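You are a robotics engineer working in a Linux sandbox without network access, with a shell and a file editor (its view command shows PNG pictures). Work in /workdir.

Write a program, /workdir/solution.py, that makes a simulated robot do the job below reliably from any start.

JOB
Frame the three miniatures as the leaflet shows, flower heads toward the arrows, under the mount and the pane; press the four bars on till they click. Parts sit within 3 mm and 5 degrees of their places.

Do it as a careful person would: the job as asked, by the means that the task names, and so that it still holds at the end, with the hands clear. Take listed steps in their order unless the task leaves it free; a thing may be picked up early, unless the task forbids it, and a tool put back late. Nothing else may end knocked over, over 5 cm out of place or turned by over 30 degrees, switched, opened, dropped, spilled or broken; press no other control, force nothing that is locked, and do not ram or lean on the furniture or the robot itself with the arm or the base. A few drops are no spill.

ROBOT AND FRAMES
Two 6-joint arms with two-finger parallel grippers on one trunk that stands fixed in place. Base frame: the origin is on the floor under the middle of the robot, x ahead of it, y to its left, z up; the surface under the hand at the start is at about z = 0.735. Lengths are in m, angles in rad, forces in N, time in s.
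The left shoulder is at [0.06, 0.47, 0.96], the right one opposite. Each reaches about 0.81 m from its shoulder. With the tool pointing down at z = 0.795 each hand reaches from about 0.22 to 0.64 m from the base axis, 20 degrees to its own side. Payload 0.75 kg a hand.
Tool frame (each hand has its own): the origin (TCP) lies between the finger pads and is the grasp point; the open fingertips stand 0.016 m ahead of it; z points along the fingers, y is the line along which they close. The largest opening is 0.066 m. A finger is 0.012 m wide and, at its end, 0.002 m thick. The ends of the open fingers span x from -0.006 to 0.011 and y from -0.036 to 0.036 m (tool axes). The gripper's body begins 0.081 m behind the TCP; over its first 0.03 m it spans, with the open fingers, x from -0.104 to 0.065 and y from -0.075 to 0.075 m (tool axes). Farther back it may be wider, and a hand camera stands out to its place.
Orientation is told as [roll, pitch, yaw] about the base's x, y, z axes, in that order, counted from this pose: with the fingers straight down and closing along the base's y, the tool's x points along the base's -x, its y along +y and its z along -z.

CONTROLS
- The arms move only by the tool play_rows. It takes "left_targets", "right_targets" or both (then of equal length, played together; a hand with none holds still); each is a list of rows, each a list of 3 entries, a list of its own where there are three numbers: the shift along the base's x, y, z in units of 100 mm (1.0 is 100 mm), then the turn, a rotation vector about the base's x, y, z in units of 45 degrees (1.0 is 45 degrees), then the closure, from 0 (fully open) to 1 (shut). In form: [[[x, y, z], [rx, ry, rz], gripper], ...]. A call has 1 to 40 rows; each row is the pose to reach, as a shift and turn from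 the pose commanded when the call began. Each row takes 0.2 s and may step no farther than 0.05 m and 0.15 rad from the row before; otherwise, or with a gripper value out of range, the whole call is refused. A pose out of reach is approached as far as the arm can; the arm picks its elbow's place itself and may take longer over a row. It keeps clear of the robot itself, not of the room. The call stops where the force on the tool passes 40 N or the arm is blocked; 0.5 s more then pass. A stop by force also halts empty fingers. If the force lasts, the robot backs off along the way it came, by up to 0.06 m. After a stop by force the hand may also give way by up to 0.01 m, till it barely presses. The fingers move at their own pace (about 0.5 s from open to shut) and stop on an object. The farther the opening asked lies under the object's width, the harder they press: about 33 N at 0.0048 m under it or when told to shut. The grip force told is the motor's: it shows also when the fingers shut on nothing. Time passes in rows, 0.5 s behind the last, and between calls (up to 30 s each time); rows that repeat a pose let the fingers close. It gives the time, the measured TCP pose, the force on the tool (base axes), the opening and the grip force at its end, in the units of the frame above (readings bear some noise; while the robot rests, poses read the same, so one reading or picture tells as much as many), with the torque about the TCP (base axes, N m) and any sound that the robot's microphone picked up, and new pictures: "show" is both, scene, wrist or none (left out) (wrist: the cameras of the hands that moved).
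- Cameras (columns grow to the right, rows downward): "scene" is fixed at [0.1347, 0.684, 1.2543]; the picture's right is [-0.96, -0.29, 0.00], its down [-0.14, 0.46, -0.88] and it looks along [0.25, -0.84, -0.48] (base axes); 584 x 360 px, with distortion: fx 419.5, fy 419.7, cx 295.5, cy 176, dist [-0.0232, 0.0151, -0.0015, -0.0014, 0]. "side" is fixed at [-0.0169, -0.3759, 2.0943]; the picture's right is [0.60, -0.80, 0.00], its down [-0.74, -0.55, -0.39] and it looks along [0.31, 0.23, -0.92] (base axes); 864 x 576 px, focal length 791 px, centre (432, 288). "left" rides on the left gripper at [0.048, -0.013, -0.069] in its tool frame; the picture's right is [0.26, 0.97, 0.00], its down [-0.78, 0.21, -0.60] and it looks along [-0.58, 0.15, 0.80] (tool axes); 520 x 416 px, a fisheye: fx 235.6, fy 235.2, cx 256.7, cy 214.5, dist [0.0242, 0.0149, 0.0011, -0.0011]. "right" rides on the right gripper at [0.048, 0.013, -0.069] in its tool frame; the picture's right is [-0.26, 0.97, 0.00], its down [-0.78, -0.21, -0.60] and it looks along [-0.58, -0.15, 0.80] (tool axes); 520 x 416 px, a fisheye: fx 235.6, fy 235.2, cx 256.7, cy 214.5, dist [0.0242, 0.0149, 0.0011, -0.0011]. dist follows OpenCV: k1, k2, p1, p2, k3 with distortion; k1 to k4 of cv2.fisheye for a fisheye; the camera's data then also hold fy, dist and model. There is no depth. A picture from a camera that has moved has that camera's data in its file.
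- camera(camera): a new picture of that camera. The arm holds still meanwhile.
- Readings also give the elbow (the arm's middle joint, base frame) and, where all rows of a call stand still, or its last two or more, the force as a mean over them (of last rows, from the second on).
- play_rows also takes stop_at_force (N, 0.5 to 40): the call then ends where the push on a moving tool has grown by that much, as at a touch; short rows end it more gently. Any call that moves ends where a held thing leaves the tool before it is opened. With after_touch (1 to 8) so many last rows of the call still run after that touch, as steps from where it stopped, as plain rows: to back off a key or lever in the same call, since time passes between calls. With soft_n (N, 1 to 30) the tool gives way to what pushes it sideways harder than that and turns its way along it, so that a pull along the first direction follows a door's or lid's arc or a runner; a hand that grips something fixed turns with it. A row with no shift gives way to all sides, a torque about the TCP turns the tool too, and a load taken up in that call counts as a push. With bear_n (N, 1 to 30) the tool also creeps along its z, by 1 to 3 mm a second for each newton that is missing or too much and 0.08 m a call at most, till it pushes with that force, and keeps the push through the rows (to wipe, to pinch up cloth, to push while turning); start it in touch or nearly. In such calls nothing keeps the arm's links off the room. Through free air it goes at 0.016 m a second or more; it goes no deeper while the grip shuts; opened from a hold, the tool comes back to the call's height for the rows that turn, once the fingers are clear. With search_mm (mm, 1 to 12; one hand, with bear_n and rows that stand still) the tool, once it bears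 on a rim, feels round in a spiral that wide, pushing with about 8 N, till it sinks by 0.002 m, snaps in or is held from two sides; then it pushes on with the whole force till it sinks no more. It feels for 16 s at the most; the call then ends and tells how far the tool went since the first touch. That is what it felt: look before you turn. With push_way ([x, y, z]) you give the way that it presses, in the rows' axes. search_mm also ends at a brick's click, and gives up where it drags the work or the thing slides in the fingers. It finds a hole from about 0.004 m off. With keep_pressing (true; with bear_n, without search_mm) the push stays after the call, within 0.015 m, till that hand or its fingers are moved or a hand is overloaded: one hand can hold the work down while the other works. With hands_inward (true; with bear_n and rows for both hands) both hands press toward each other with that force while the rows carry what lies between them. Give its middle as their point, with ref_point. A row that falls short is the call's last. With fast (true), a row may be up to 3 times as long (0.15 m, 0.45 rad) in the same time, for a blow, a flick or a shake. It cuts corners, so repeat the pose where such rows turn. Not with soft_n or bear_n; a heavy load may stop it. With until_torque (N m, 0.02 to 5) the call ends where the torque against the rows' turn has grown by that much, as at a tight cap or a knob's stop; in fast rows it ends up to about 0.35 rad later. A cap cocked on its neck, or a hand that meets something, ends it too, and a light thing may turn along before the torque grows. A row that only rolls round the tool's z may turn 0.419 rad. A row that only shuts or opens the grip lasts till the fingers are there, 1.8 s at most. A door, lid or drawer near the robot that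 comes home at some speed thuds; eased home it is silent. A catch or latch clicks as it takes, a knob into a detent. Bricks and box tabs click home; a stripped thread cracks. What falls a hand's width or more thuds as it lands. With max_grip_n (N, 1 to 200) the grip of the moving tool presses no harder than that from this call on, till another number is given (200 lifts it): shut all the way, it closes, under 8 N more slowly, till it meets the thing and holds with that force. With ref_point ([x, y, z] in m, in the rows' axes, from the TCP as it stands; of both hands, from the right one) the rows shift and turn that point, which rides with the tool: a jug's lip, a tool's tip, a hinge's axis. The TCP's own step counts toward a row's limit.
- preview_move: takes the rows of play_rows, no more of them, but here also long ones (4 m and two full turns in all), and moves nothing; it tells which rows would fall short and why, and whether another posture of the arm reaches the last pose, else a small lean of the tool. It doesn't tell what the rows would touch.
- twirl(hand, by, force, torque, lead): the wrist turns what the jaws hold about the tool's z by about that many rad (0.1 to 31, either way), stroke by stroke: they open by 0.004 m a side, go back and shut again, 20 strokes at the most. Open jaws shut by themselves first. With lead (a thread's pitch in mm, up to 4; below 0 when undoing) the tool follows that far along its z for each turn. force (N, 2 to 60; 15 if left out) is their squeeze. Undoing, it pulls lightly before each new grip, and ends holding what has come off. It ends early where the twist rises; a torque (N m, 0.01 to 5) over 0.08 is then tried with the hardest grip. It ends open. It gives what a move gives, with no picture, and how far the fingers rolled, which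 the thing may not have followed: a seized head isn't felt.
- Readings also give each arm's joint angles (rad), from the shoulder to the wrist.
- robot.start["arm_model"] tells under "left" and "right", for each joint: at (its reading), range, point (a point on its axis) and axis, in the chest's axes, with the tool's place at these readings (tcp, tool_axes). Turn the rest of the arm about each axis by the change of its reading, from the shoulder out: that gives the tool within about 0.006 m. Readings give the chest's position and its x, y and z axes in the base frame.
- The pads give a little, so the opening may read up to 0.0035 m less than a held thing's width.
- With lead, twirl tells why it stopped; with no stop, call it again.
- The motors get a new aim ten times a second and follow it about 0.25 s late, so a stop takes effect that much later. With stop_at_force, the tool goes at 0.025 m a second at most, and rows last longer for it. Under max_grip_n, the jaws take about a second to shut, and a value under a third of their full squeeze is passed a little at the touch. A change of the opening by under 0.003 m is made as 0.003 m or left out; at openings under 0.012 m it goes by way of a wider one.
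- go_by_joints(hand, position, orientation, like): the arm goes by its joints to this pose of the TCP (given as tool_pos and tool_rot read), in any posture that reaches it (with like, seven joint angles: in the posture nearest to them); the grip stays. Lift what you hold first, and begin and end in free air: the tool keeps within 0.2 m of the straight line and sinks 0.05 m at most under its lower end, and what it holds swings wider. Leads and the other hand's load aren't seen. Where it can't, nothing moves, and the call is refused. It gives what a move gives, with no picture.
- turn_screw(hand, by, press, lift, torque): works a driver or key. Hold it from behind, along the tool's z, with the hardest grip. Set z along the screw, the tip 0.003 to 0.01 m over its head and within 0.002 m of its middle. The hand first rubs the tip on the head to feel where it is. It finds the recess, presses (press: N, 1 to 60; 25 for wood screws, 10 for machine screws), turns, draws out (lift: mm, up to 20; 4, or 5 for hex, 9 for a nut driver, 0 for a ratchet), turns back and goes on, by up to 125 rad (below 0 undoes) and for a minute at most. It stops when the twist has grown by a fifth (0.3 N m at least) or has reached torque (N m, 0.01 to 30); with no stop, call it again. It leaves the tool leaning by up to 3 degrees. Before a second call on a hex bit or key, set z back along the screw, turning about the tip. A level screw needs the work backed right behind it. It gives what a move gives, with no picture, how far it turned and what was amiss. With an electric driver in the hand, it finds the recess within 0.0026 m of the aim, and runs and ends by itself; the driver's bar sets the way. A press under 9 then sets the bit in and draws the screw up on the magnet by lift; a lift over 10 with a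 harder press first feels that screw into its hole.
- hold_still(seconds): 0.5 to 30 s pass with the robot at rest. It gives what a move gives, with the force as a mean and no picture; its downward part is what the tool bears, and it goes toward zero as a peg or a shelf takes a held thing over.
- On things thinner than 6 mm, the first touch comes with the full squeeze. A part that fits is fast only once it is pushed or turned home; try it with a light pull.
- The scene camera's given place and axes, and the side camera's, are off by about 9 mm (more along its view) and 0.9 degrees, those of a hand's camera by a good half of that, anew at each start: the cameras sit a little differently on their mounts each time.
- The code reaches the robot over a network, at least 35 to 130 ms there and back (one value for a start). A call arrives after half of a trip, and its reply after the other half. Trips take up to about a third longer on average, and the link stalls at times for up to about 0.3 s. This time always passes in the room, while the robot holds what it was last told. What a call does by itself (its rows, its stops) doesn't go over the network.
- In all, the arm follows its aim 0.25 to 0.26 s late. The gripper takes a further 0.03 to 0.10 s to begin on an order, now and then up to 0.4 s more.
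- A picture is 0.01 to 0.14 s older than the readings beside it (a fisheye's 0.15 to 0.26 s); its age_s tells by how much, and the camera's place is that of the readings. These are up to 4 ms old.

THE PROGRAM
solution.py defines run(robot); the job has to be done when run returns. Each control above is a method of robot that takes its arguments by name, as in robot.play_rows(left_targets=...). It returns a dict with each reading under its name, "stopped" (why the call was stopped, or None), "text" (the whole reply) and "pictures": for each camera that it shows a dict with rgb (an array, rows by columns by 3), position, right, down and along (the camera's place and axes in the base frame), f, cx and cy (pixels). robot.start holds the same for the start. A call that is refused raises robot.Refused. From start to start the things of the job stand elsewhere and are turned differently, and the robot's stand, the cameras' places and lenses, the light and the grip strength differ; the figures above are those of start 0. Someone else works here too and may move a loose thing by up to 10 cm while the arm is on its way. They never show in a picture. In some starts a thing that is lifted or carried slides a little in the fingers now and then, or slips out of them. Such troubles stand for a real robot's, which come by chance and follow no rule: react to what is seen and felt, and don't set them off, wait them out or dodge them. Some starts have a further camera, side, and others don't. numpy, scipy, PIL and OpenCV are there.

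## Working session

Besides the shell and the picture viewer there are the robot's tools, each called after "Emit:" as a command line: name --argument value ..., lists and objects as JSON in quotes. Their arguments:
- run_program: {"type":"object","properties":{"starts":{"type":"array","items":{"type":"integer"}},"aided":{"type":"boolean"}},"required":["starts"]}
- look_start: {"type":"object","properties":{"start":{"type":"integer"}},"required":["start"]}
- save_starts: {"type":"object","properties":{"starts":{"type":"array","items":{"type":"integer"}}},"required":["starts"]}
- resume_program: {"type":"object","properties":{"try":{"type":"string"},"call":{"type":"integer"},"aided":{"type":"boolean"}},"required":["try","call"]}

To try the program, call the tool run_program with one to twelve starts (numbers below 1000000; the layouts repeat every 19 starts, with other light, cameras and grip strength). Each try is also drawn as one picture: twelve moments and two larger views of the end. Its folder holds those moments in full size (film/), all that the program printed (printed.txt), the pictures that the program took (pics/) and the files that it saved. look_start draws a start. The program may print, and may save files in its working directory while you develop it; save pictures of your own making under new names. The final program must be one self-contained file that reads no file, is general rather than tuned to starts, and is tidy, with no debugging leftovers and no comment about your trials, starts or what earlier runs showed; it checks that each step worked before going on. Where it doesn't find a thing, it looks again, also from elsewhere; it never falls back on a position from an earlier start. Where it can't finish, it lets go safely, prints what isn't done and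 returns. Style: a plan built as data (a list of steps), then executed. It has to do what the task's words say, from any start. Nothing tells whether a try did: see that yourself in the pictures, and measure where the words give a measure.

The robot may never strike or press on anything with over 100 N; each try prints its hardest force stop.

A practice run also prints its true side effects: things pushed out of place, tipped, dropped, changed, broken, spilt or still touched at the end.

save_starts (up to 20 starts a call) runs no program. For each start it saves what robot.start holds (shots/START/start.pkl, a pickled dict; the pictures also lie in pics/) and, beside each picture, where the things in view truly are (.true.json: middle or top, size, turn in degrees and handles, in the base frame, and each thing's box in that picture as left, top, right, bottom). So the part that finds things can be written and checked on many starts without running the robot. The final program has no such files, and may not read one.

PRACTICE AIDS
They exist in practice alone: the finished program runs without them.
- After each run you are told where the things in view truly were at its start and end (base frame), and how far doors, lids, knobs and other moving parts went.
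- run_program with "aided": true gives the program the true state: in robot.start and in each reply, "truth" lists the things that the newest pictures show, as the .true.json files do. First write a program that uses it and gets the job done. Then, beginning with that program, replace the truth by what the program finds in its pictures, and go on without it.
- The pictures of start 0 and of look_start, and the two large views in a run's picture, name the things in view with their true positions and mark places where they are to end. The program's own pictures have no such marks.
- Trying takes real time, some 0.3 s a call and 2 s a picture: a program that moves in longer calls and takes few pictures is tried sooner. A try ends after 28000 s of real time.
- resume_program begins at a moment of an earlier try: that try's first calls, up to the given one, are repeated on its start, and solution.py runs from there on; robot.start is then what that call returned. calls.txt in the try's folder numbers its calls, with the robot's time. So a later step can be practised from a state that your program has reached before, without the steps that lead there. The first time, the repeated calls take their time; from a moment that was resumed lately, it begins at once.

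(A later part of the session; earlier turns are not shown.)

```bash
cd /workdir; ls; ls src w | head -150; wc -l src/*.py; cat w/mk.sh
```

```text
pics
runs
shots
solution.py
src
start0
w
src:
a_geom.py
b_shapes.py
c_track.py
d_arm.py
e_scene.py
f_things.py
g_move.py
h_plan.py
i_skills.py
j_job.py

w:
a.png
a0.png
an1.py
an2.py
b.png
ba.py
ba1.py
base0.py
c1.py
cam.py
cm.py
d0.py
dbg.py
dev.py
drop.py
e40.py
e41.py
e42.py
ed.py
eyes.pkl
f1.py
f2.py
f3.py
f4.py
f5.py
f6.py
f7.py
f8.py
final_027.py
final_033.py
final_039.py
fing.pkl
fr1.py
fr2.py
fr3.py
fr4.py
fr5.py
fr6.py
fr7.py
frD.pkl
frS.pkl
g1.py
g2.py
g3.py
g4.py
g5.py
g6.py
hb.pkl
hb0.py
hb1.py
k1.py
k10.py
k11.py
k2.py
k3.py
k4.py
k5.py
k6.py
k7.py
k8.py
k9.py
kin.pkl
kin.py
lg.sh
lk.py
m1.pkl
m1.png
m1.py
m2.png
m2.py
m3.py
mk.sh
mont.py
mv.py
mv2.py
mv3.py
o1.txt
old
old10
old2
old3
old4
old5
old6
old7
old8
old9
p1.py
p1a.txt
p1b.txt
p1n.py
p2.py
pl.sh
plot.py
res.py
res124.py
rp.py
rp215.py
rp218.py
rp218b.py
s1.py
s2.py
s3.py
s4.pkl
s4.py
sb.py
sb2.py
scenes.png
sec.sh
sh.py
shim.py
side0.png
side1.png
side2.png
side3.png
st.py
t1.py
t2.py
tr.py
truth.txt
u0.py
u1.py
u2.py
u3.py
u4.py
wl.py
x1.py
x10.py
x11.py
x12.py
x13.py
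x2.py
x3.py
x4.py
x5.py
x6.py
x7.py
   120 src/a_geom.py
   283 src/b_shapes.py
   294 src/c_track.py
   145 src/d_arm.py
   274 src/e_scene.py
   276 src/f_things.py
    84 src/g_move.py
   243 src/h_plan.py
   320 src/i_skills.py
   322 src/j_job.py
  2361 total
#!/bin/bash
# mk.sh test.py : solution.py = sources + test
cd /workdir; python3 - "$@" <<'P'
import sys,glob,re
s='\n\n\n'.join(open(f).read().strip() for f in sorted(glob.glob('src/[a-y]_*.py'))+sys.argv[1:])+'\n'
open('solution.py','w').write(re.sub(r'\n{4,}','\n\n\n',s))
P
python3 -c "import ast;ast.parse(open('/workdir/solution.py').read())"
```

```bash
cd /workdir; cat src/i_skills.py
```

```text
# ---------------------------------------------------------------- skills

TIP_POINTS = FINGERTIPS + np.array([(20, 0, 0), (-10, 17, 0), (-10, -17, 0)]) * MM


class Worker:
    """Looks, moves, picks, lays and presses."""

    def __init__(self, robot):
        self.scene, self.kit = Scene(), Kit()
        self.hands = [Hand(robot, self.scene, side) for side in ("left", "right")]
        self.clicks_counted = 0
        for fixed in (self.kit.table, self.kit.trunk):
            self.scene.put(fixed, fixed.rest, spread(0.01, 0.01))

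    def clicks(self):
        return sum(hand.arm.snaps for hand in self.hands)

    def look(self, hand, *loose):
        """Takes a picture and follows the things in it, of which some may have moved. Gives it and their fits."""
        view, fits, load = hand.picture(), {}, hand.load()
        for thing in sorted(self.scene.things, key=lambda thing: (thing is not load, -len(thing.shape.boxes))):
            if len(thing.shape.points) and self.scene.knows(thing) and norm(gap(thing.now(), hand.now())[:3]) < 0.4:
                leeway = thing.lying(5, 3) if thing in loose else None
                if thing is load:
                    leeway = spread([4, 0.2, 4], [1, 8, 1], inv(load.pose) @ pose(FINGERTIPS))
                fits[thing] = self.scene.track(hand, view, thing, leeway)
        return view, {thing: fit for thing, fit in fits.items() if fit}

    def lose(self, thing, reason):
        thing.lost_at, thing.seated = thing.now(), False
        (thing.original if isinstance(thing, Upset) else thing).losses += 1
        self.scene.forget(thing)
        raise Trouble(f"the {thing.name} {reason}")

    def confirm(self, hand, thing):
        """Looks whether a thing is still in its place. One that was missed and then found there again is believed."""
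        view, fits = self.look(hand, thing)
        if not (thing.back_in_place() or thing.invisible or (thing in fits and thing.confirmed(view, fits[thing]))):
            self.lose(thing, "is not where it was")

    def go(self, hand, path, free=True):
        arrived, part = hand.arm.follow(path, free), hand.load()
        reason = hand.arm.reply["stopped"] or "it could not reach its goal"
        if part and not arrived:
            self.jaws(hand, 0)
        if part and hand.arm.opening < part.width - 6 * MM:
            part.patience, part.astray = PATIENCE_AFTER_FALL, True
            self.lose(part, f"slipped out of the {hand.side} hand")
        if not arrived:
            hand.shunned.append(hand.chain.forward(path[-1] + hand.errors[:6])[0])
            raise Trouble(f"the {hand.side} hand stopped: {reason}")

    def steer(self, hand, goal, free=True):
        self.go(hand, joint_path(hand, line(hand.now(), goal), hand.arm.angles), free)

    def fly(self, hand, goal):
        path = flight(hand, goal)
        if path is None:
            hand.shunned.append(goal)
            raise Trouble(f"the {hand.side} hand has no clear way to its goal")
        self.go(hand, path)

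    def park(self, hand):
        goal = pose((0.3, np.copysign(0.52, hand.chain.shoulder[1]), 0.92), leaning_down(0))
        if norm(gap(hand.now(), goal)[:3]) > 0.05:
            self.fly(hand, goal)

    def travel(self, hand, goal, opening=None):
        """Takes the other hand out of the way and this one to a pose, setting empty jaws on the way."""
        self.park(next(other for other in self.hands if other is not hand))
        if opening is not None and not hand.load():
            hand.arm.closure = 1 - opening / FULL_OPENING
        self.fly(hand, goal)

    def jaws(self, hand, opening):
        hand.arm.closure = 1 - opening / FULL_OPENING
        hand.arm.play([hand.arm.aim])

    def nudge(self, hand, goal, points, free=True):
        """A small move by the joints that promise the least error at some points that ride with the tool.

        A joint that slides comes to rest a little off, the more so after a very short slide.
        """
        tool, rates = hand.now(), hand.error_rates()[:, :6]
        weights = np.array([1, 1, 0.5])
        rows = np.vstack([weights[:, None] * (tool[:3, :3] @ (rates[:3] + np.cross(rates[3:].T, point).T))
                          for point in points] + [0.08 * tool[:3, :3] @ rates[3:]])
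        wanted = np.r_[((carry(goal, points) - carry(tool, points)) * weights).ravel(), 0.08 * gap(tool, goal)[3:]]
        options = []
        for chosen in itertools.product((0, 1), repeat=6):
            if any(chosen):
                step = np.linalg.lstsq(rows * chosen, wanted, rcond=1e-6)[0] * chosen
                slip = np.interp(np.abs(step), [0.001, 0.005], [0.0025, 0.0012]) * chosen
                options.append((norm(wanted - rows @ step) ** 2 + norm(rows * slip) ** 2, step))
        self.go(hand, [hand.arm.angles + min(options, key=lambda option: option[0])[1]], free)

    def settle(self, hand, goal, points, sideways, upward, free=True):
        """Nudges the tool until some points that ride with it are near their goal. Tells whether they were at once."""
        for count in range(8):
            off = np.abs(carry(goal, points) - carry(hand.now(), points))
            if off[:, :2].max() < sideways and off[:, 2].max() < upward:
                break
            self.nudge(hand, goal, points, free)
        return count == 0

    def grasp(self, hand, thing, grip, width):
        """Comes down round a thing, looking on the way, and shuts the jaws where it has this width."""
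        planned, opening = thing.now(), opening_for(width)
        top = thing.shape.size[2] - carry(grip, FINGERTIPS)[2] + 5 * MM * abs(grip[2, 0])
        points = carry(inv(grip), thing.shape.corners.clip(-0.05, 0.05))

        def over(height):
            return raised(thing.now() @ grip, height)

        self.travel(hand, over(0.075), opening)
        for height in (top + 0.02, top + 0.005):
            self.confirm(hand, thing)
            change = gap(planned, thing.now())
            if norm(change[:3]) > 0.015 or norm(change[3:]) > 8 * DEG:
                if isinstance(thing, BlankMiniature):
                    self.lose(thing, "may have been a glint")
                raise Trouble(f"the {thing.name} lies otherwise than it seemed from afar")
            self.steer(hand, over(height))
        for height, sideways, upward in np.array([(top / MM + 3.5, 1.1, 1.5), (0, 2, 0.7), (0, 2, 1)]) * MM:
            self.settle(hand, over(height), points, sideways, upward, free=height > 0)
            if thing not in self.look(hand)[1] and not thing.invisible:
                self.steer(hand, raised(hand.now(), 0.03))
                self.lose(thing, "moved as the fingers came down")
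        self.jaws(hand, 0)
        if abs(hand.arm.opening - width + 1.5 * MM) > 3.5 * MM + 10 * MM * abs(grip[2, 1]):
            self.jaws(hand, opening)
            hand.shunned.append(hand.now())
            self.lose(thing, "was not caught by the jaws")

    def pick(self, hand, part, grip):
        """Grasps a part and lifts it. One that swings down in the jaws, and would drag, is set down again."""
        roll = abs(grip[2, 1]) / DEG
        self.grasp(hand, part, grip, part.width)
        held = inv(hand.now()) @ part.now()
        held[1, 3] -= carry(held, part.shape.size * Z_AXIS / 2)[1]
        doubt = spread([0.8, 0.3, 0.8 + roll / 10], [0.8 + roll / 2, 1, 1], inv(held) @ pose(FINGERTIPS))
        self.scene.put(part, held, doubt, hand)
        self.look(hand)
        start, corners = hand.now(), carry(part.now(), part.shape.corners)
        self.steer(hand, raised(start, 0.03))
        self.look(hand)
        if (carry(part.now(), part.shape.corners) - corners)[:, 2].min() < 0.015:
            self.steer(hand, start, free=False)
            self.jaws(hand, part.opening)
            self.scene.put(part, start @ held, part.lying(3, 2))
            self.steer(hand, raised(start, 0.035))
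            part.astray = True
            raise Trouble(f"the {part.name} swung down in the jaws")
        part.patience = type(part).patience

    def lay(self, part, leg):
        """Carries a held part over its place and lowers it, anew if it lands on a rim. Tells whether it got down.

        A sinking hand tends to stray away from its shoulder, so it aims a little short.
        """
        hand, framed = leg.hand, leg.support is self.kit.frame
        rims, proud, play = (part.rims, part.proud, 0.5 * MM) if framed else ((0,), MM, 2.5 * MM)
        self.travel(hand, leg.over(part, rims[0] + 0.04))
        self.confirm(hand, leg.support)
        short = 0.4 * MM * unit(carry(inv(leg.target()), hand.chain.shoulder) * (1, 1, 0))
        for along in np.array([0, 0, 0, 0.6, -0.6, 0, 1, -1, 0]) * MM:
            aim, rim = replace(leg, place=leg.place @ pose(short + along * X_AXIS)), rims[-1]
            if part.misfit(aim.target())[2] > rim + 1.5 * MM:
                rim = rims[0]
                leg.check_grip(part)
                self.steer(hand, aim.over(part, rim + 0.014))
                self.confirm(hand, leg.support)
            for _ in range(3):
                leg.check_grip(part)
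                self.settle(hand, aim.over(part, rim + 0.0025), part.corners_held(), play, 1.3 * MM)
                self.look(hand)
                if part.misfit(aim.target())[0] < 1.4 * play:
                    break
            if self.lower(part, aim, rims[-1], proud, play):
                return True
        return False

    def lower(self, part, leg, rim, proud, play):
        """Lowers a part in short steps. Tells whether it is down, or at least too deep inside the rim to be lifted.

        Where it lands on something that stands above the rim, it is shoved to and fro along its length to drop in.
        """
        stalls = shove = 0
        for _ in range(15):
            before, aim = part.misfit(leg.target())[1], replace(leg, place=leg.place @ pose(shove * X_AXIS))
            self.nudge(leg.hand, aim.over(part, max(before - 3 * MM, proud - MM)), part.corners_held(), free=False)
            self.scene.loosen(self.kit.frame, spread([0.2, 0.2, 0], [0, 0, 0.1]))
            self.look(leg.hand, leg.support)
            aside, lowest, highest = part.misfit(leg.target())
            inside = (lowest + highest) / 2 < rim - 1.8 * MM and rim > proud + 2 * MM
            if highest < proud + 1.3 * MM if inside else (highest < proud + 2.5 * MM and aside < 1.5 * play):
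                return True
            stalled = lowest > before - 0.7 * MM
            stalls = stalls + stalled if stalled or not shove else 0
            shove = -1.4 * MM * np.sign((inv(leg.target()) @ part.now())[0, 3]) * (stalled and lowest > rim + 3 * MM)
            if leg.slid(part) or stalls >= (6 if inside else 4 if shove else 2):
                break
        return inside

    def release(self, part, leg):
        """Opens the jaws, but not so far that they wedge, rises and looks how the part lies."""
        hand, opening = leg.hand, min(part.opening, part.width + 8 * MM)
        self.jaws(hand, opening)
        if hand.arm.opening < opening - 2 * MM:
            self.jaws(hand, max(hand.arm.opening - MM, part.width + 2 * MM))
        at = inv(leg.target()) @ part.now()
        laid = leg.place @ flat(*at[:2, 3], 0, yaw_of(at))
        self.scene.put(part, laid, spread([0.7, 0.7, 1.5], [1.5, 1, 1]), leg.support)
        part.seated, part.astray, part.lost_at = part.framed, False, None
        self.steer(hand, raised(hand.now(), 0.035))
        self.confirm(hand, part)
        aside, _, highest = part.misfit(leg.target())
        part.seated = part.framed and (part.shape.glassy or (aside < 2.2 * MM and highest < part.proud + 3.3 * MM))

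    def put_down(self, part):
        for places in (resting_places, free_places):
            leg = route(self.scene, part, places(self.scene, self.kit, part))[1]
            if leg:
                self.lay(part, leg)
                return self.release(part, leg)
        raise Trouble(f"there is no place to put the {part.name} down")

    def turn_over(self, upset):
        """Takes up a part that has fallen over, tips it past its balance on a free place and lets it down there."""
        others = self.scene.besides(upset)
        if upset.holder not in self.hands:
            upset.patience -= 1
            grips, awkward = leaning_grips(upset.holds())
            awkward += [(tipped(upset, grip)[1] / (6 * MM)) ** 2 for grip in grips]
            grips = np.vstack([upset.rolled(grips, roll) for roll in upset.rolls])
            awkward = np.concatenate([awkward + (roll / (4 * DEG)) ** 2 for roll in upset.rolls])
            hand, column = easiest(self.hands, [upset.now() @ grips], upset.opening, others, awkward)
            self.pick(hand, upset, grips[column])
        hand = upset.holder
        goal = tipping_pose(self.scene, self.kit, upset)
        self.travel(hand, raised(goal, 0.01))
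        self.settle(hand, goal, TIP_POINTS, 4 * MM, 1.2 * MM, free=False)
        self.jaws(hand, upset.opening)
        self.scene.forget(upset)
        upset.original.lost_at = upset.now()
        self.steer(hand, raised(pose(-0.03 * goal[:3, 2] * (1, 1, 0)) @ goal, 5 * MM))

    def rake(self, part):
        """Sets the shut fingertips on a part and draws it toward a free place, off what it leans on or lies against."""
        part.patience, top = PATIENCE_AFTER_FALL, carry(part.now(), part.shape.size * Z_AXIS)
        places = free_places(self.scene, self.kit, part, 15 * MM)
        ways = [((support.now() @ place)[:3, 3] - top) * (1, 1, 0) for support, place in places]
        way = unit(min(ways, key=lambda way: abs(norm(way) - 0.035), default=-X_AXIS))
        hand, axes = toucher(self.scene, [top, top + 0.04 * way])
        self.travel(hand, raised(touching(top, axes), 0.06), TOUCH_OPENING)
        self.look(hand)
        for height in (0.045, 0.035, 0.025):
            self.settle(hand, raised(touching(top, axes), height), TIP_POINTS, 2 * MM, 1.5 * MM)
        for shift in np.arange(-40, 41, 5).clip(0) * MM:
            lowest = touching((*(top + shift * way)[:2], TABLE), axes)
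            self.steer(hand, raised(lowest, max(gap(lowest, hand.now())[2] - 6.5 * MM, 0)), free=False)
        self.steer(hand, raised(hand.now(), 0.04))
        self.lose(part, "was drawn aside")

    def let_go(self, hand):
        """Lowers what the hand holds onto whatever is beneath it, and opens the jaws."""
        part, drops = hand.load(), np.arange(0, 0.4, 2 * MM)
        points = carry_all(np.array([raised(hand.now(), -drop) for drop in drops]),
                           np.vstack([hand.bulk(), carry(part.pose, part.shape.points)]))
        drop = drops[(distances(points, self.scene.besides(part)).min(1) < 2 * MM).argmax()]
        hand.arm.follow(joint_path(hand, line(hand.now(), raised(hand.now(), -drop)), hand.arm.angles), free=False)
        self.jaws(hand, part.opening)
        self.scene.put(part, part.now(), part.lying(5, 3))

    def touch(self, hand, axes, thing, point):
        """Sets the shut fingertips down lightly on a point of the frame or of a thing in it. Gives their height."""
        def over(height):
            return raised(touching(carry(thing.now(), point), axes), height)

        self.travel(hand, over(0.04), TOUCH_OPENING)
        self.confirm(hand, self.kit.frame)
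        self.steer(hand, over(0.014))
        self.look(hand)
        self.settle(hand, over(0.006), TIP_POINTS, 1.2 * MM, 1.5 * MM)
        for height in (0.002, -0.002, -0.004):
            self.nudge(hand, over(height), TIP_POINTS, free=False)
        return carry(hand.now(), FINGERTIPS)[2] - self.kit.frame.now()[2, 3]

    def rub(self, hand, shifts):
        """Moves the fingertips along a level track while they bear on what they touch, leading them where they lag."""
        start = hand.now()
        for shift in shifts:
            goal, lead = pose(shift) @ start, -3 * MM * Z_AXIS
            for _ in range(3):
                self.steer(hand, pose(lead) @ goal, free=False)
                lag = gap(hand.now(), goal)[:3] * (1, 1, 0)
                if norm(lag) < MM:
                    break
                lead = lead + lag.clip(-3 * MM, 3 * MM)

    def rub_about(self, hand, size):
        """Rubs to and fro across and along the frame, so that a part that lies on a rim drops in."""
        track = np.array([(0, 1, 0), (0, -1, 0), (0, 0, 0), (1, 0, 0), (-1, 0, 0), (0, 0, 0)])
        self.rub(hand, size * track @ self.kit.frame.now()[:3, :3].T)

    def bear_down(self, hand):
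        """Pushes straight down, harder and harder, until there is a click. Tells whether there was one."""
        arm, snaps, start, aim = hand.arm, hand.arm.snaps, hand.now(), hand.arm.aim
        for _ in range(13):
            drift = carry(hand.now(), FINGERTIPS) - carry(start, FINGERTIPS)
            aim = pose((-0.7 * drift[0], -0.7 * drift[1], -3 * MM)) @ aim
            if arm.snaps > snaps or norm(drift) > 6 * MM or not arm.play([aim]):
                break
        return arm.snaps > snaps

    def lift_off(self, hand):
        self.steer(hand, raised(hand.now(), 0.035))
        self.scene.loosen(self.kit.frame, spread([1.5, 1.5, 0], [0, 0, 0.8]))
        self.confirm(hand, self.kit.frame)
```

```bash
cd /workdir; cat src/j_job.py
```

```text
# ---------------------------------------------------------------- the job

TABLE_SPOTS = [(0.3, -0.03), (0.51, -0.08), (0.52, -0.28), (0.55, -0.47), (0.3, -0.42), (0.3, -0.22),
               (0.3, 0.1), (0.48, 0.2), (0.48, 0.38), (0.3, 0.35)]
SEARCH_AREA = np.array([(-0.17, -0.25), (0.3, 0.25)])
LEAFLET_AREA = np.array([(0, -0.2), (0.3, 0.2)])
WALL_PIECE = 33.6 * MM
WAYS_TO_LOOK = [(0.235, 0), (0.19, 35 * DEG), (0.19, -35 * DEG)]
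SIDE_STEPS = np.array([(0, 0.08), (0.06, 0.03), (0.06, -0.04), (0, -0.08), (-0.02, 0)])


class Framer(Worker):
    """The steps of the job, each of which makes one attempt."""

    def look_at(self, spot, distance, yaw, lean=None):
        """Looks at a spot of the table. Gives the hand and its picture, or nothing if no hand gets there."""
        axes = leaning_down(yaw, -np.interp(spot[0], (0.3, 0.65), (0, 33 * DEG)) if lean is None else lean)
        tool = pose((max(spot[0], 0.28), spot[1], TABLE) - distance * axes[:, 2], axes)
        for hand in sorted(self.hands, key=lambda hand: (bool(hand.load()), abs(hand.chain.shoulder[1] - spot[1]))):
            room = distances(carry(tool, hand.bulk()), self.scene.besides(hand.load())).min()
            if room > 0.012 and strain(hand, hand.chain.wrist(tool)) < np.inf and hand.can_take(tool, FULL_OPENING):
                self.travel(hand, tool, FULL_OPENING)
                return hand, self.look(hand)[0]
        return None, None

    def searches(self, thing, spot):
        """What to look for, in which area, beside which things and on what.

        A part that was lost may have fallen over, and may lie on the frame or on other parts. Those of its own kind
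        are masked lest they be taken for it, but for the miniatures, which their flowers tell apart.
        """
        kit, scene = self.kit, self.scene
        if thing is kit.leaflet:
            spot = kit.frame.now()[:2, 3]
        area = spot + (LEAFLET_AREA if thing is kit.leaflet else SEARCH_AREA)
        yield thing, *area, scene.things
        if isinstance(thing, Part) and thing.lost_at is not None and scene.knows(kit.frame):
            alike = [part for part in kit.parts if type(part) is type(thing) is not Miniature
                     and (scene.knows(part) or part.fast)]
            sides = kit.frame_sides if isinstance(thing, Bar) else []
            frame_area = kit.frame.now()[:2, 3] + [[-0.14], [0.14]]
            for upset in thing.upsets:
                yield upset, *area, [kit.frame, *alike]
            yield thing, *frame_area, alike, not thing.shape.glassy, kit.frame
            for upset in thing.upsets[:1]:
                yield upset, *frame_area, alike + sides, True, kit.frame
            for guise in () if thing.shape.glassy else (thing, *thing.upsets[:1]):
                yield guise, *area, [kit.frame, *alike], True

    def search(self, hand, view, thing, spot):
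        """Searches a picture about a spot, last for a blank square, which a glint can mimic. Gives what it found."""
        ways = sorted(self.searches(thing, spot), key=lambda way: isinstance(way[0], BlankMiniature))
        return next((way[0] for way in ways if self.scene.discover(hand, view, *way)), None)

    def trace_pane(self, spot):
        """Looks for the pane about a spot from several sides, as it hardly shows on the frame and glints hide it."""
        kit, frame, pane, sights = self.kit, self.kit.frame, self.kit.pane, []
        for step in SIDE_STEPS:
            hand, view = self.look_at(spot + step, 0.19, 0)
            if hand:
                sights.append((view, inv(frame.now()) @ hand.camera()))
        beneath = self.scene.besides(pane, kit.trunk, kit.leaflet, kit.room_wall)
        at, share = likeliest_rest(pane, [(view, frame.now() @ eye) for view, eye in sights], spot, beneath)
        if share > 0.16 and self.over_frame(at):
            self.scene.put(pane, inv(frame.now()) @ at, spread([1.5, 1, 0.7], [1.5, 0.5, 0.7]), frame)
        elif share > 0.16:
            self.scene.put(pane, at, pane.lying(3, 2))

    def recover_pane(self):
        """Finds a lost pane. If it may have fallen into its seat, where it doesn't show, it will be felt for there."""
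        frame, pane = self.kit.frame, self.kit.pane
        self.trace_pane(pane.lost_at[:2, 3])
        aloft = (inv(frame.now()) @ pane.lost_at)[2, 3] > 24 * MM
        if not self.scene.knows(pane) and aloft and self.over_frame(pane.lost_at, 0.05):
            self.scene.put(pane, pane.seats[0], spread([3, 3, 1], 1), frame)
        if self.scene.knows(pane):
            pane.seated = pane.framed and norm(pane.pose[:2, 3]) < 6 * MM and abs(pane.pose[1, 0]) < 2.5 * DEG

    def over_frame(self, at, margin=0):
        frame = self.kit.frame
        return (abs(inv(frame.now()) @ at)[:2, 3] < frame.shape.size[:2] + margin).all()

    def find(self, things, also=()):
        """Looks for things, first where they were lost and then all over the table, and for some more on the way."""
        located = self.scene.located
        stops = [(thing.lost_at[:2, 3], way, ()) for thing in things if thing.lost_at is not None and not located(thing)
                 for way in np.roll(WAYS_TO_LOOK, 1 - thing.losses, 0)]
        stops += [(spot, way, () if way[1] else also) for way in WAYS_TO_LOOK for spot in TABLE_SPOTS]
        for spot, way, extra in stops:
            missing = [thing for thing in (*extra, *things) if not located(thing)]
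            if not missing:
                return
            hand, view = self.look_at(spot, *way)
            for thing in missing if hand else ():
                found = self.search(hand, view, thing, spot)
                if found and thing.lost_at is None:
                    self.scene.spanned = np.vstack([self.scene.spanned, carry(thing.now(), thing.shape.hull)])
                elif found is thing and not thing.back_in_place():
                    thing.lost_at = None
        if not located(*things):
            raise Trouble("not found: " + ", ".join(thing.name for thing in things if not located(thing)))

    def find_parts(self):
        """Finds the loose parts and, the first time, the boards; the one on which the pictures lie has stands."""
        kit = self.kit
        if kit.pane.lost_at is not None and not self.scene.knows(kit.pane):
            self.recover_pane()
        self.find(kit.loose_parts(), kit.boards)
        if kit.pictures_spot is None:
            kit.pictures_spot = np.median([part.now()[:3, 3] for part in (*kit.miniatures, kit.mount, kit.pane)], 0)
            with suppress(Trouble):
                self.find(kit.boards)
        for board in kit.boards:
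            if self.scene.knows(board) and norm(board.now()[:3, 3] - kit.pictures_spot) < 0.15:
                board.shape = board_shape(stands=True)

    def stuck(self):
        """The parts beside the frame that could not be taken up where they lie."""
        return [part for part in self.kit.parts + self.kit.upsets if part.patience <= 0 and self.scene.knows(part)
                and part.holder not in self.hands and not self.over_frame(part.now())]

    def fallen(self):
        return [upset for upset in self.kit.upsets if self.scene.knows(upset)]

    def read_leaflet(self):
        """Gives each miniature the seat in which the leaflet's drawing from above shows its flower.

        The leaflet stands at the back of the table, so the hands keep out of the room behind it from now on.
        """
        leaflet, wall, hues = self.kit.leaflet, self.kit.room_wall, []
        for distance, yaw in ((0.165, 0), (0.18, 20 * DEG), (0.18, -20 * DEG)):
            foot = carry(leaflet.now(), DRAWN_WINDOWS[1] * X_AXIS)
            hand, view = self.look_at(foot[:2], distance, yaw, -40 * DEG)
            at = hand and inv(hand.camera()) @ leaflet.now()
            if hand and view.shows(view.project(carry(at, DRAWN_WINDOWS))).all():
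                hues.append(leaflet.hues(view, at))
                scores = {order: np.mean(hues, 0)[order, range(3)].sum() for order in itertools.permutations(range(3))}
                second, best = sorted(scores, key=scores.get)[-2:]
                if scores[best] > scores[second] + 0.03:
                    for miniature, window in zip(self.kit.miniatures, best):
                        miniature.seats = (flat((window - 1) * 60 * MM, 0, 13.8 * MM),)
                    self.scene.put(wall, leaflet.now() @ inv(leaflet.rest) @ wall.rest, spread(0.01, 0.01))
                    return
        self.lose(leaflet, "could not be read")

    def overreach(self, reach):
        """How far the frame lies beyond where the nearer arm, stretched so far, gets to its middle."""
        x, y, _ = self.kit.frame.now()[:3, 3]
        ahead, across, _ = min((np.abs((x, y, 0) - hand.chain.shoulder) for hand in self.hands), key=norm)
        return ahead - np.sqrt(reach ** 2 - (across - 0.085) ** 2)

    def frame_is_near(self):
        return self.overreach(0.58) < 0 or any(bar.seated for bar in self.kit.bars)

    def pull_frame(self):
        """Takes the frame by its near wall, between two notches, and draws it as far as is needed and there is room."""
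        frame = self.kit.frame
        for part in filter(None, (hand.load() for hand in self.hands)):
            self.put_down(part)
        others = [thing for thing in self.scene.besides(frame, self.kit.table) if thing.holder is not frame]
        outline = carry(frame.now(), frame.shape.points * (1, 1, 0.2))
        pulls = np.linspace(self.overreach(0.555), self.overreach(0.575), 6)
        pull = next((pull for pull in pulls if distances(outline - pull * X_AXIS, others).min() > 6 * MM), pulls[-1])
        grips, awkward = leaning_grips([(0, np.pi / 2, -39 * MM, 16 * MM)])
        grips, away = np.vstack([pose(u * X_AXIS) @ grips for u in (-0.03, 0.03)]), pose(-pull * X_AXIS)
        tools = np.array([frame.now() @ grips, away @ frame.now() @ grips])
        hand, column = easiest(self.hands, tools, opening_for(WALL_PIECE), self.scene.things, np.tile(awkward, 2))
        self.grasp(hand, frame, grips[column], WALL_PIECE)
        start = hand.now()
        with suppress(Trouble):
            self.steer(hand, raised(away @ start, MM), free=False)
        self.jaws(hand, opening_for(WALL_PIECE))
        drawn = hand.now() @ inv(start) @ frame.pose
        self.scene.put(frame, flat(*drawn[:2, 3], frame.pose[2, 3], yaw_of(drawn)), frame.lying(3, 3))
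        self.lift_off(hand)

    def next_leg(self, part):
        taken = [bar.pose[:3, 3] for bar in self.kit.bars if bar.seated]
        goals = [(self.kit.frame, seat) for seat in part.seats
                 if all(norm(seat[:3, 3] - spot) > 0.02 for spot in taken)]
        cost, leg = route(self.scene, part, goals)
        if cost > 2 * LEG_COST:
            cost, leg = route(self.scene, part, goals, resting_places(self.scene, self.kit, part))
        if leg is None and part.holder not in self.hands:
            self.lose(part, "cannot be got at where it seemed to lie")
        if leg is None:
            raise Trouble(f"there is no way to bring the {part.name} to its place")
        return leg

    def bring(self, part):
        """Carries a part to its seat, or to a resting place on the way there."""
        if part.holder not in self.hands or not self.scene.knows(part):
            part.patience -= 1
            leg = self.next_leg(part)
            self.pick(leg.hand, part, leg.grip)
        leg = self.next_leg(part)
        self.clicks_counted, framed = self.clicks(), leg.support is self.kit.frame
        try:
            hopeless = (framed and part.held_too_deep()) or (not self.lay(part, leg) and framed)
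        except Trouble:
            if part in self.scene.things or max(part.misfit(leg.target())) > 12 * MM:
                raise
            hopeless = False
        if hopeless:
            self.put_down(part)
            raise Trouble(f"the {part.name} does not go in from this grip")
        self.release(part, leg)
        if part.seated and isinstance(part, Miniature):
            self.build_in(part)

    def build_in(self, part):
        """Counts a part as a piece of the frame from now on."""
        frame = self.kit.frame
        seat = min(part.seats, key=lambda seat: part.misfit(frame.now() @ seat)[0])
        part.pose = seat if isinstance(part, Bar) else flat(*part.pose[:2, 3], seat[2, 3], yaw_of(part.pose))
        part.seated = part.fast = True
        self.scene.forget(part)
        if part.inlaid:
            frame.shape = frame.shape.topped(part.inlaid, part.pose)

    def feel_pane(self):
        """Feels whether the pane lies lower than the frame's rim, and rubs it in while it doesn't.

        The rim is felt on both sides, since a pane that lies askew may cover it on one.
        """
        frame, mount, pane = self.kit.frame, self.kit.mount, self.kit.pane
        *rims, middle = np.array([(30, -40, 25), (-30, 40, 25), (0, 0, 24)]) * MM
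        hand, axes = toucher(self.scene, carry(frame.now(), [*rims, middle]))
        levels = [self.touch(hand, axes, frame, rim) for rim in rims]
        level = min(np.mean(levels), min(levels) + 0.5 * MM)
        for enough, size in np.array([(1, 3), (0.7, 5), (0.5, 8), (0.4, 0)]) * MM:
            depth = level - self.touch(hand, axes, frame, middle)
            if depth > enough or not size:
                break
            self.rub_about(hand, size)
            self.scene.loosen(mount, spread([1, 1, 0], [0, 0, 0.5]))
            self.lift_off(hand)
        self.lift_off(hand)
        if depth > 3.2 * MM:
            self.lose(pane, "is not in the frame")
        if depth <= enough:
            pane.pose, pane.seated = flat(*pane.pose[:2, 3], rims[0][2], yaw_of(pane.pose)), False
            self.trace_pane(frame.now()[:2, 3])
            raise Trouble("the pane lies on the rim")
        self.build_in(mount)
        self.build_in(pane)

    def press(self, bar):
        """Presses a bar on until it clicks. If it doesn't, its ends are rubbed onto their pins, or it is laid anew."""
        top, end = bar.shape.size * Z_AXIS, max(bar.shape.size[0] - 27 * MM, 0) * X_AXIS
        for loose_ends in ((), (top - end, top + end)):
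            for point in loose_ends:
                hand, axes = toucher(self.scene, carry(bar.now(), [point]))
                self.touch(hand, axes, bar, point)
                self.rub_about(hand, 2 * MM)
                self.lift_off(hand)
            hand, axes = toucher(self.scene, carry(bar.now(), [top]))
            self.touch(hand, axes, bar, top)
            if self.clicks() > self.clicks_counted or self.bear_down(hand):
                self.build_in(bar)
                return self.lift_off(hand)
            hand.shunned.append(hand.now())
            self.scene.loosen(bar, spread(1, 1))
            self.lift_off(hand)
        bar.seated = False

    def withdraw(self):
        """Puts down what is still held and takes both hands clear."""
        for hand in sorted(self.hands, key=lambda hand: hand.load() is None):
            for last_try in (False, False, True, True):
                with suppress(Trouble, hand.robot.Refused):
                    if hand.load() and last_try:
                        self.let_go(hand)
                    elif hand.load():
                        self.put_down(hand.load())
                    self.park(hand)
                    break


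@dataclass
class Step:
    name: str
    attempt: Callable
    done: Callable
    tries: int


def make_plan(framer):
    kit = framer.kit

    def laying(part):
        return Step(f"lay the {part.name} in", partial(framer.bring, part), lambda: part.seated, 18)

    def pressing(bar):
        return Step(f"press the {bar.name} on", partial(framer.press, bar), lambda: bar.fast, 6)

    return [
        Step("find the frame", partial(framer.find, [kit.frame]), lambda: framer.scene.knows(kit.frame), 3),
        Step("find the leaflet", partial(framer.find, [kit.leaflet]), lambda: framer.scene.knows(kit.leaflet), 3),
        Step("read the leaflet", framer.read_leaflet, lambda: all(part.seats for part in kit.miniatures), 3),
        Step("find the parts", framer.find_parts, lambda: framer.scene.located(*kit.loose_parts()), 3),
        Step("free what cannot be taken up", lambda: framer.rake(framer.stuck()[0]), lambda: not framer.stuck(), 5),
        Step("turn over what has fallen", lambda: framer.turn_over(framer.fallen()[0]),
             lambda: not framer.fallen(), 10),
        Step("bring the frame within reach", framer.pull_frame, framer.frame_is_near, 4),
        *map(laying, (*kit.miniatures, kit.mount, kit.pane)),
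        Step("feel that the pane lies flat", framer.feel_pane, lambda: kit.pane.fast, 5),
        *(step for bar in kit.bars for step in (laying(bar), pressing(bar))),
    ]


def run(robot):
    framer = Framer(robot)
    plan = make_plan(framer)
    while (step := next((step for step in plan if not step.done()), None)) and step.tries:
        try:
            step.attempt()
        except (Trouble, robot.Refused) as trouble:
            print(f"{step.name}: {trouble}")
        step.tries -= not step.done()
    framer.withdraw()
    print("Not done: " + "; ".join(step.name for step in plan if not step.done()) if step else "Done.")
```

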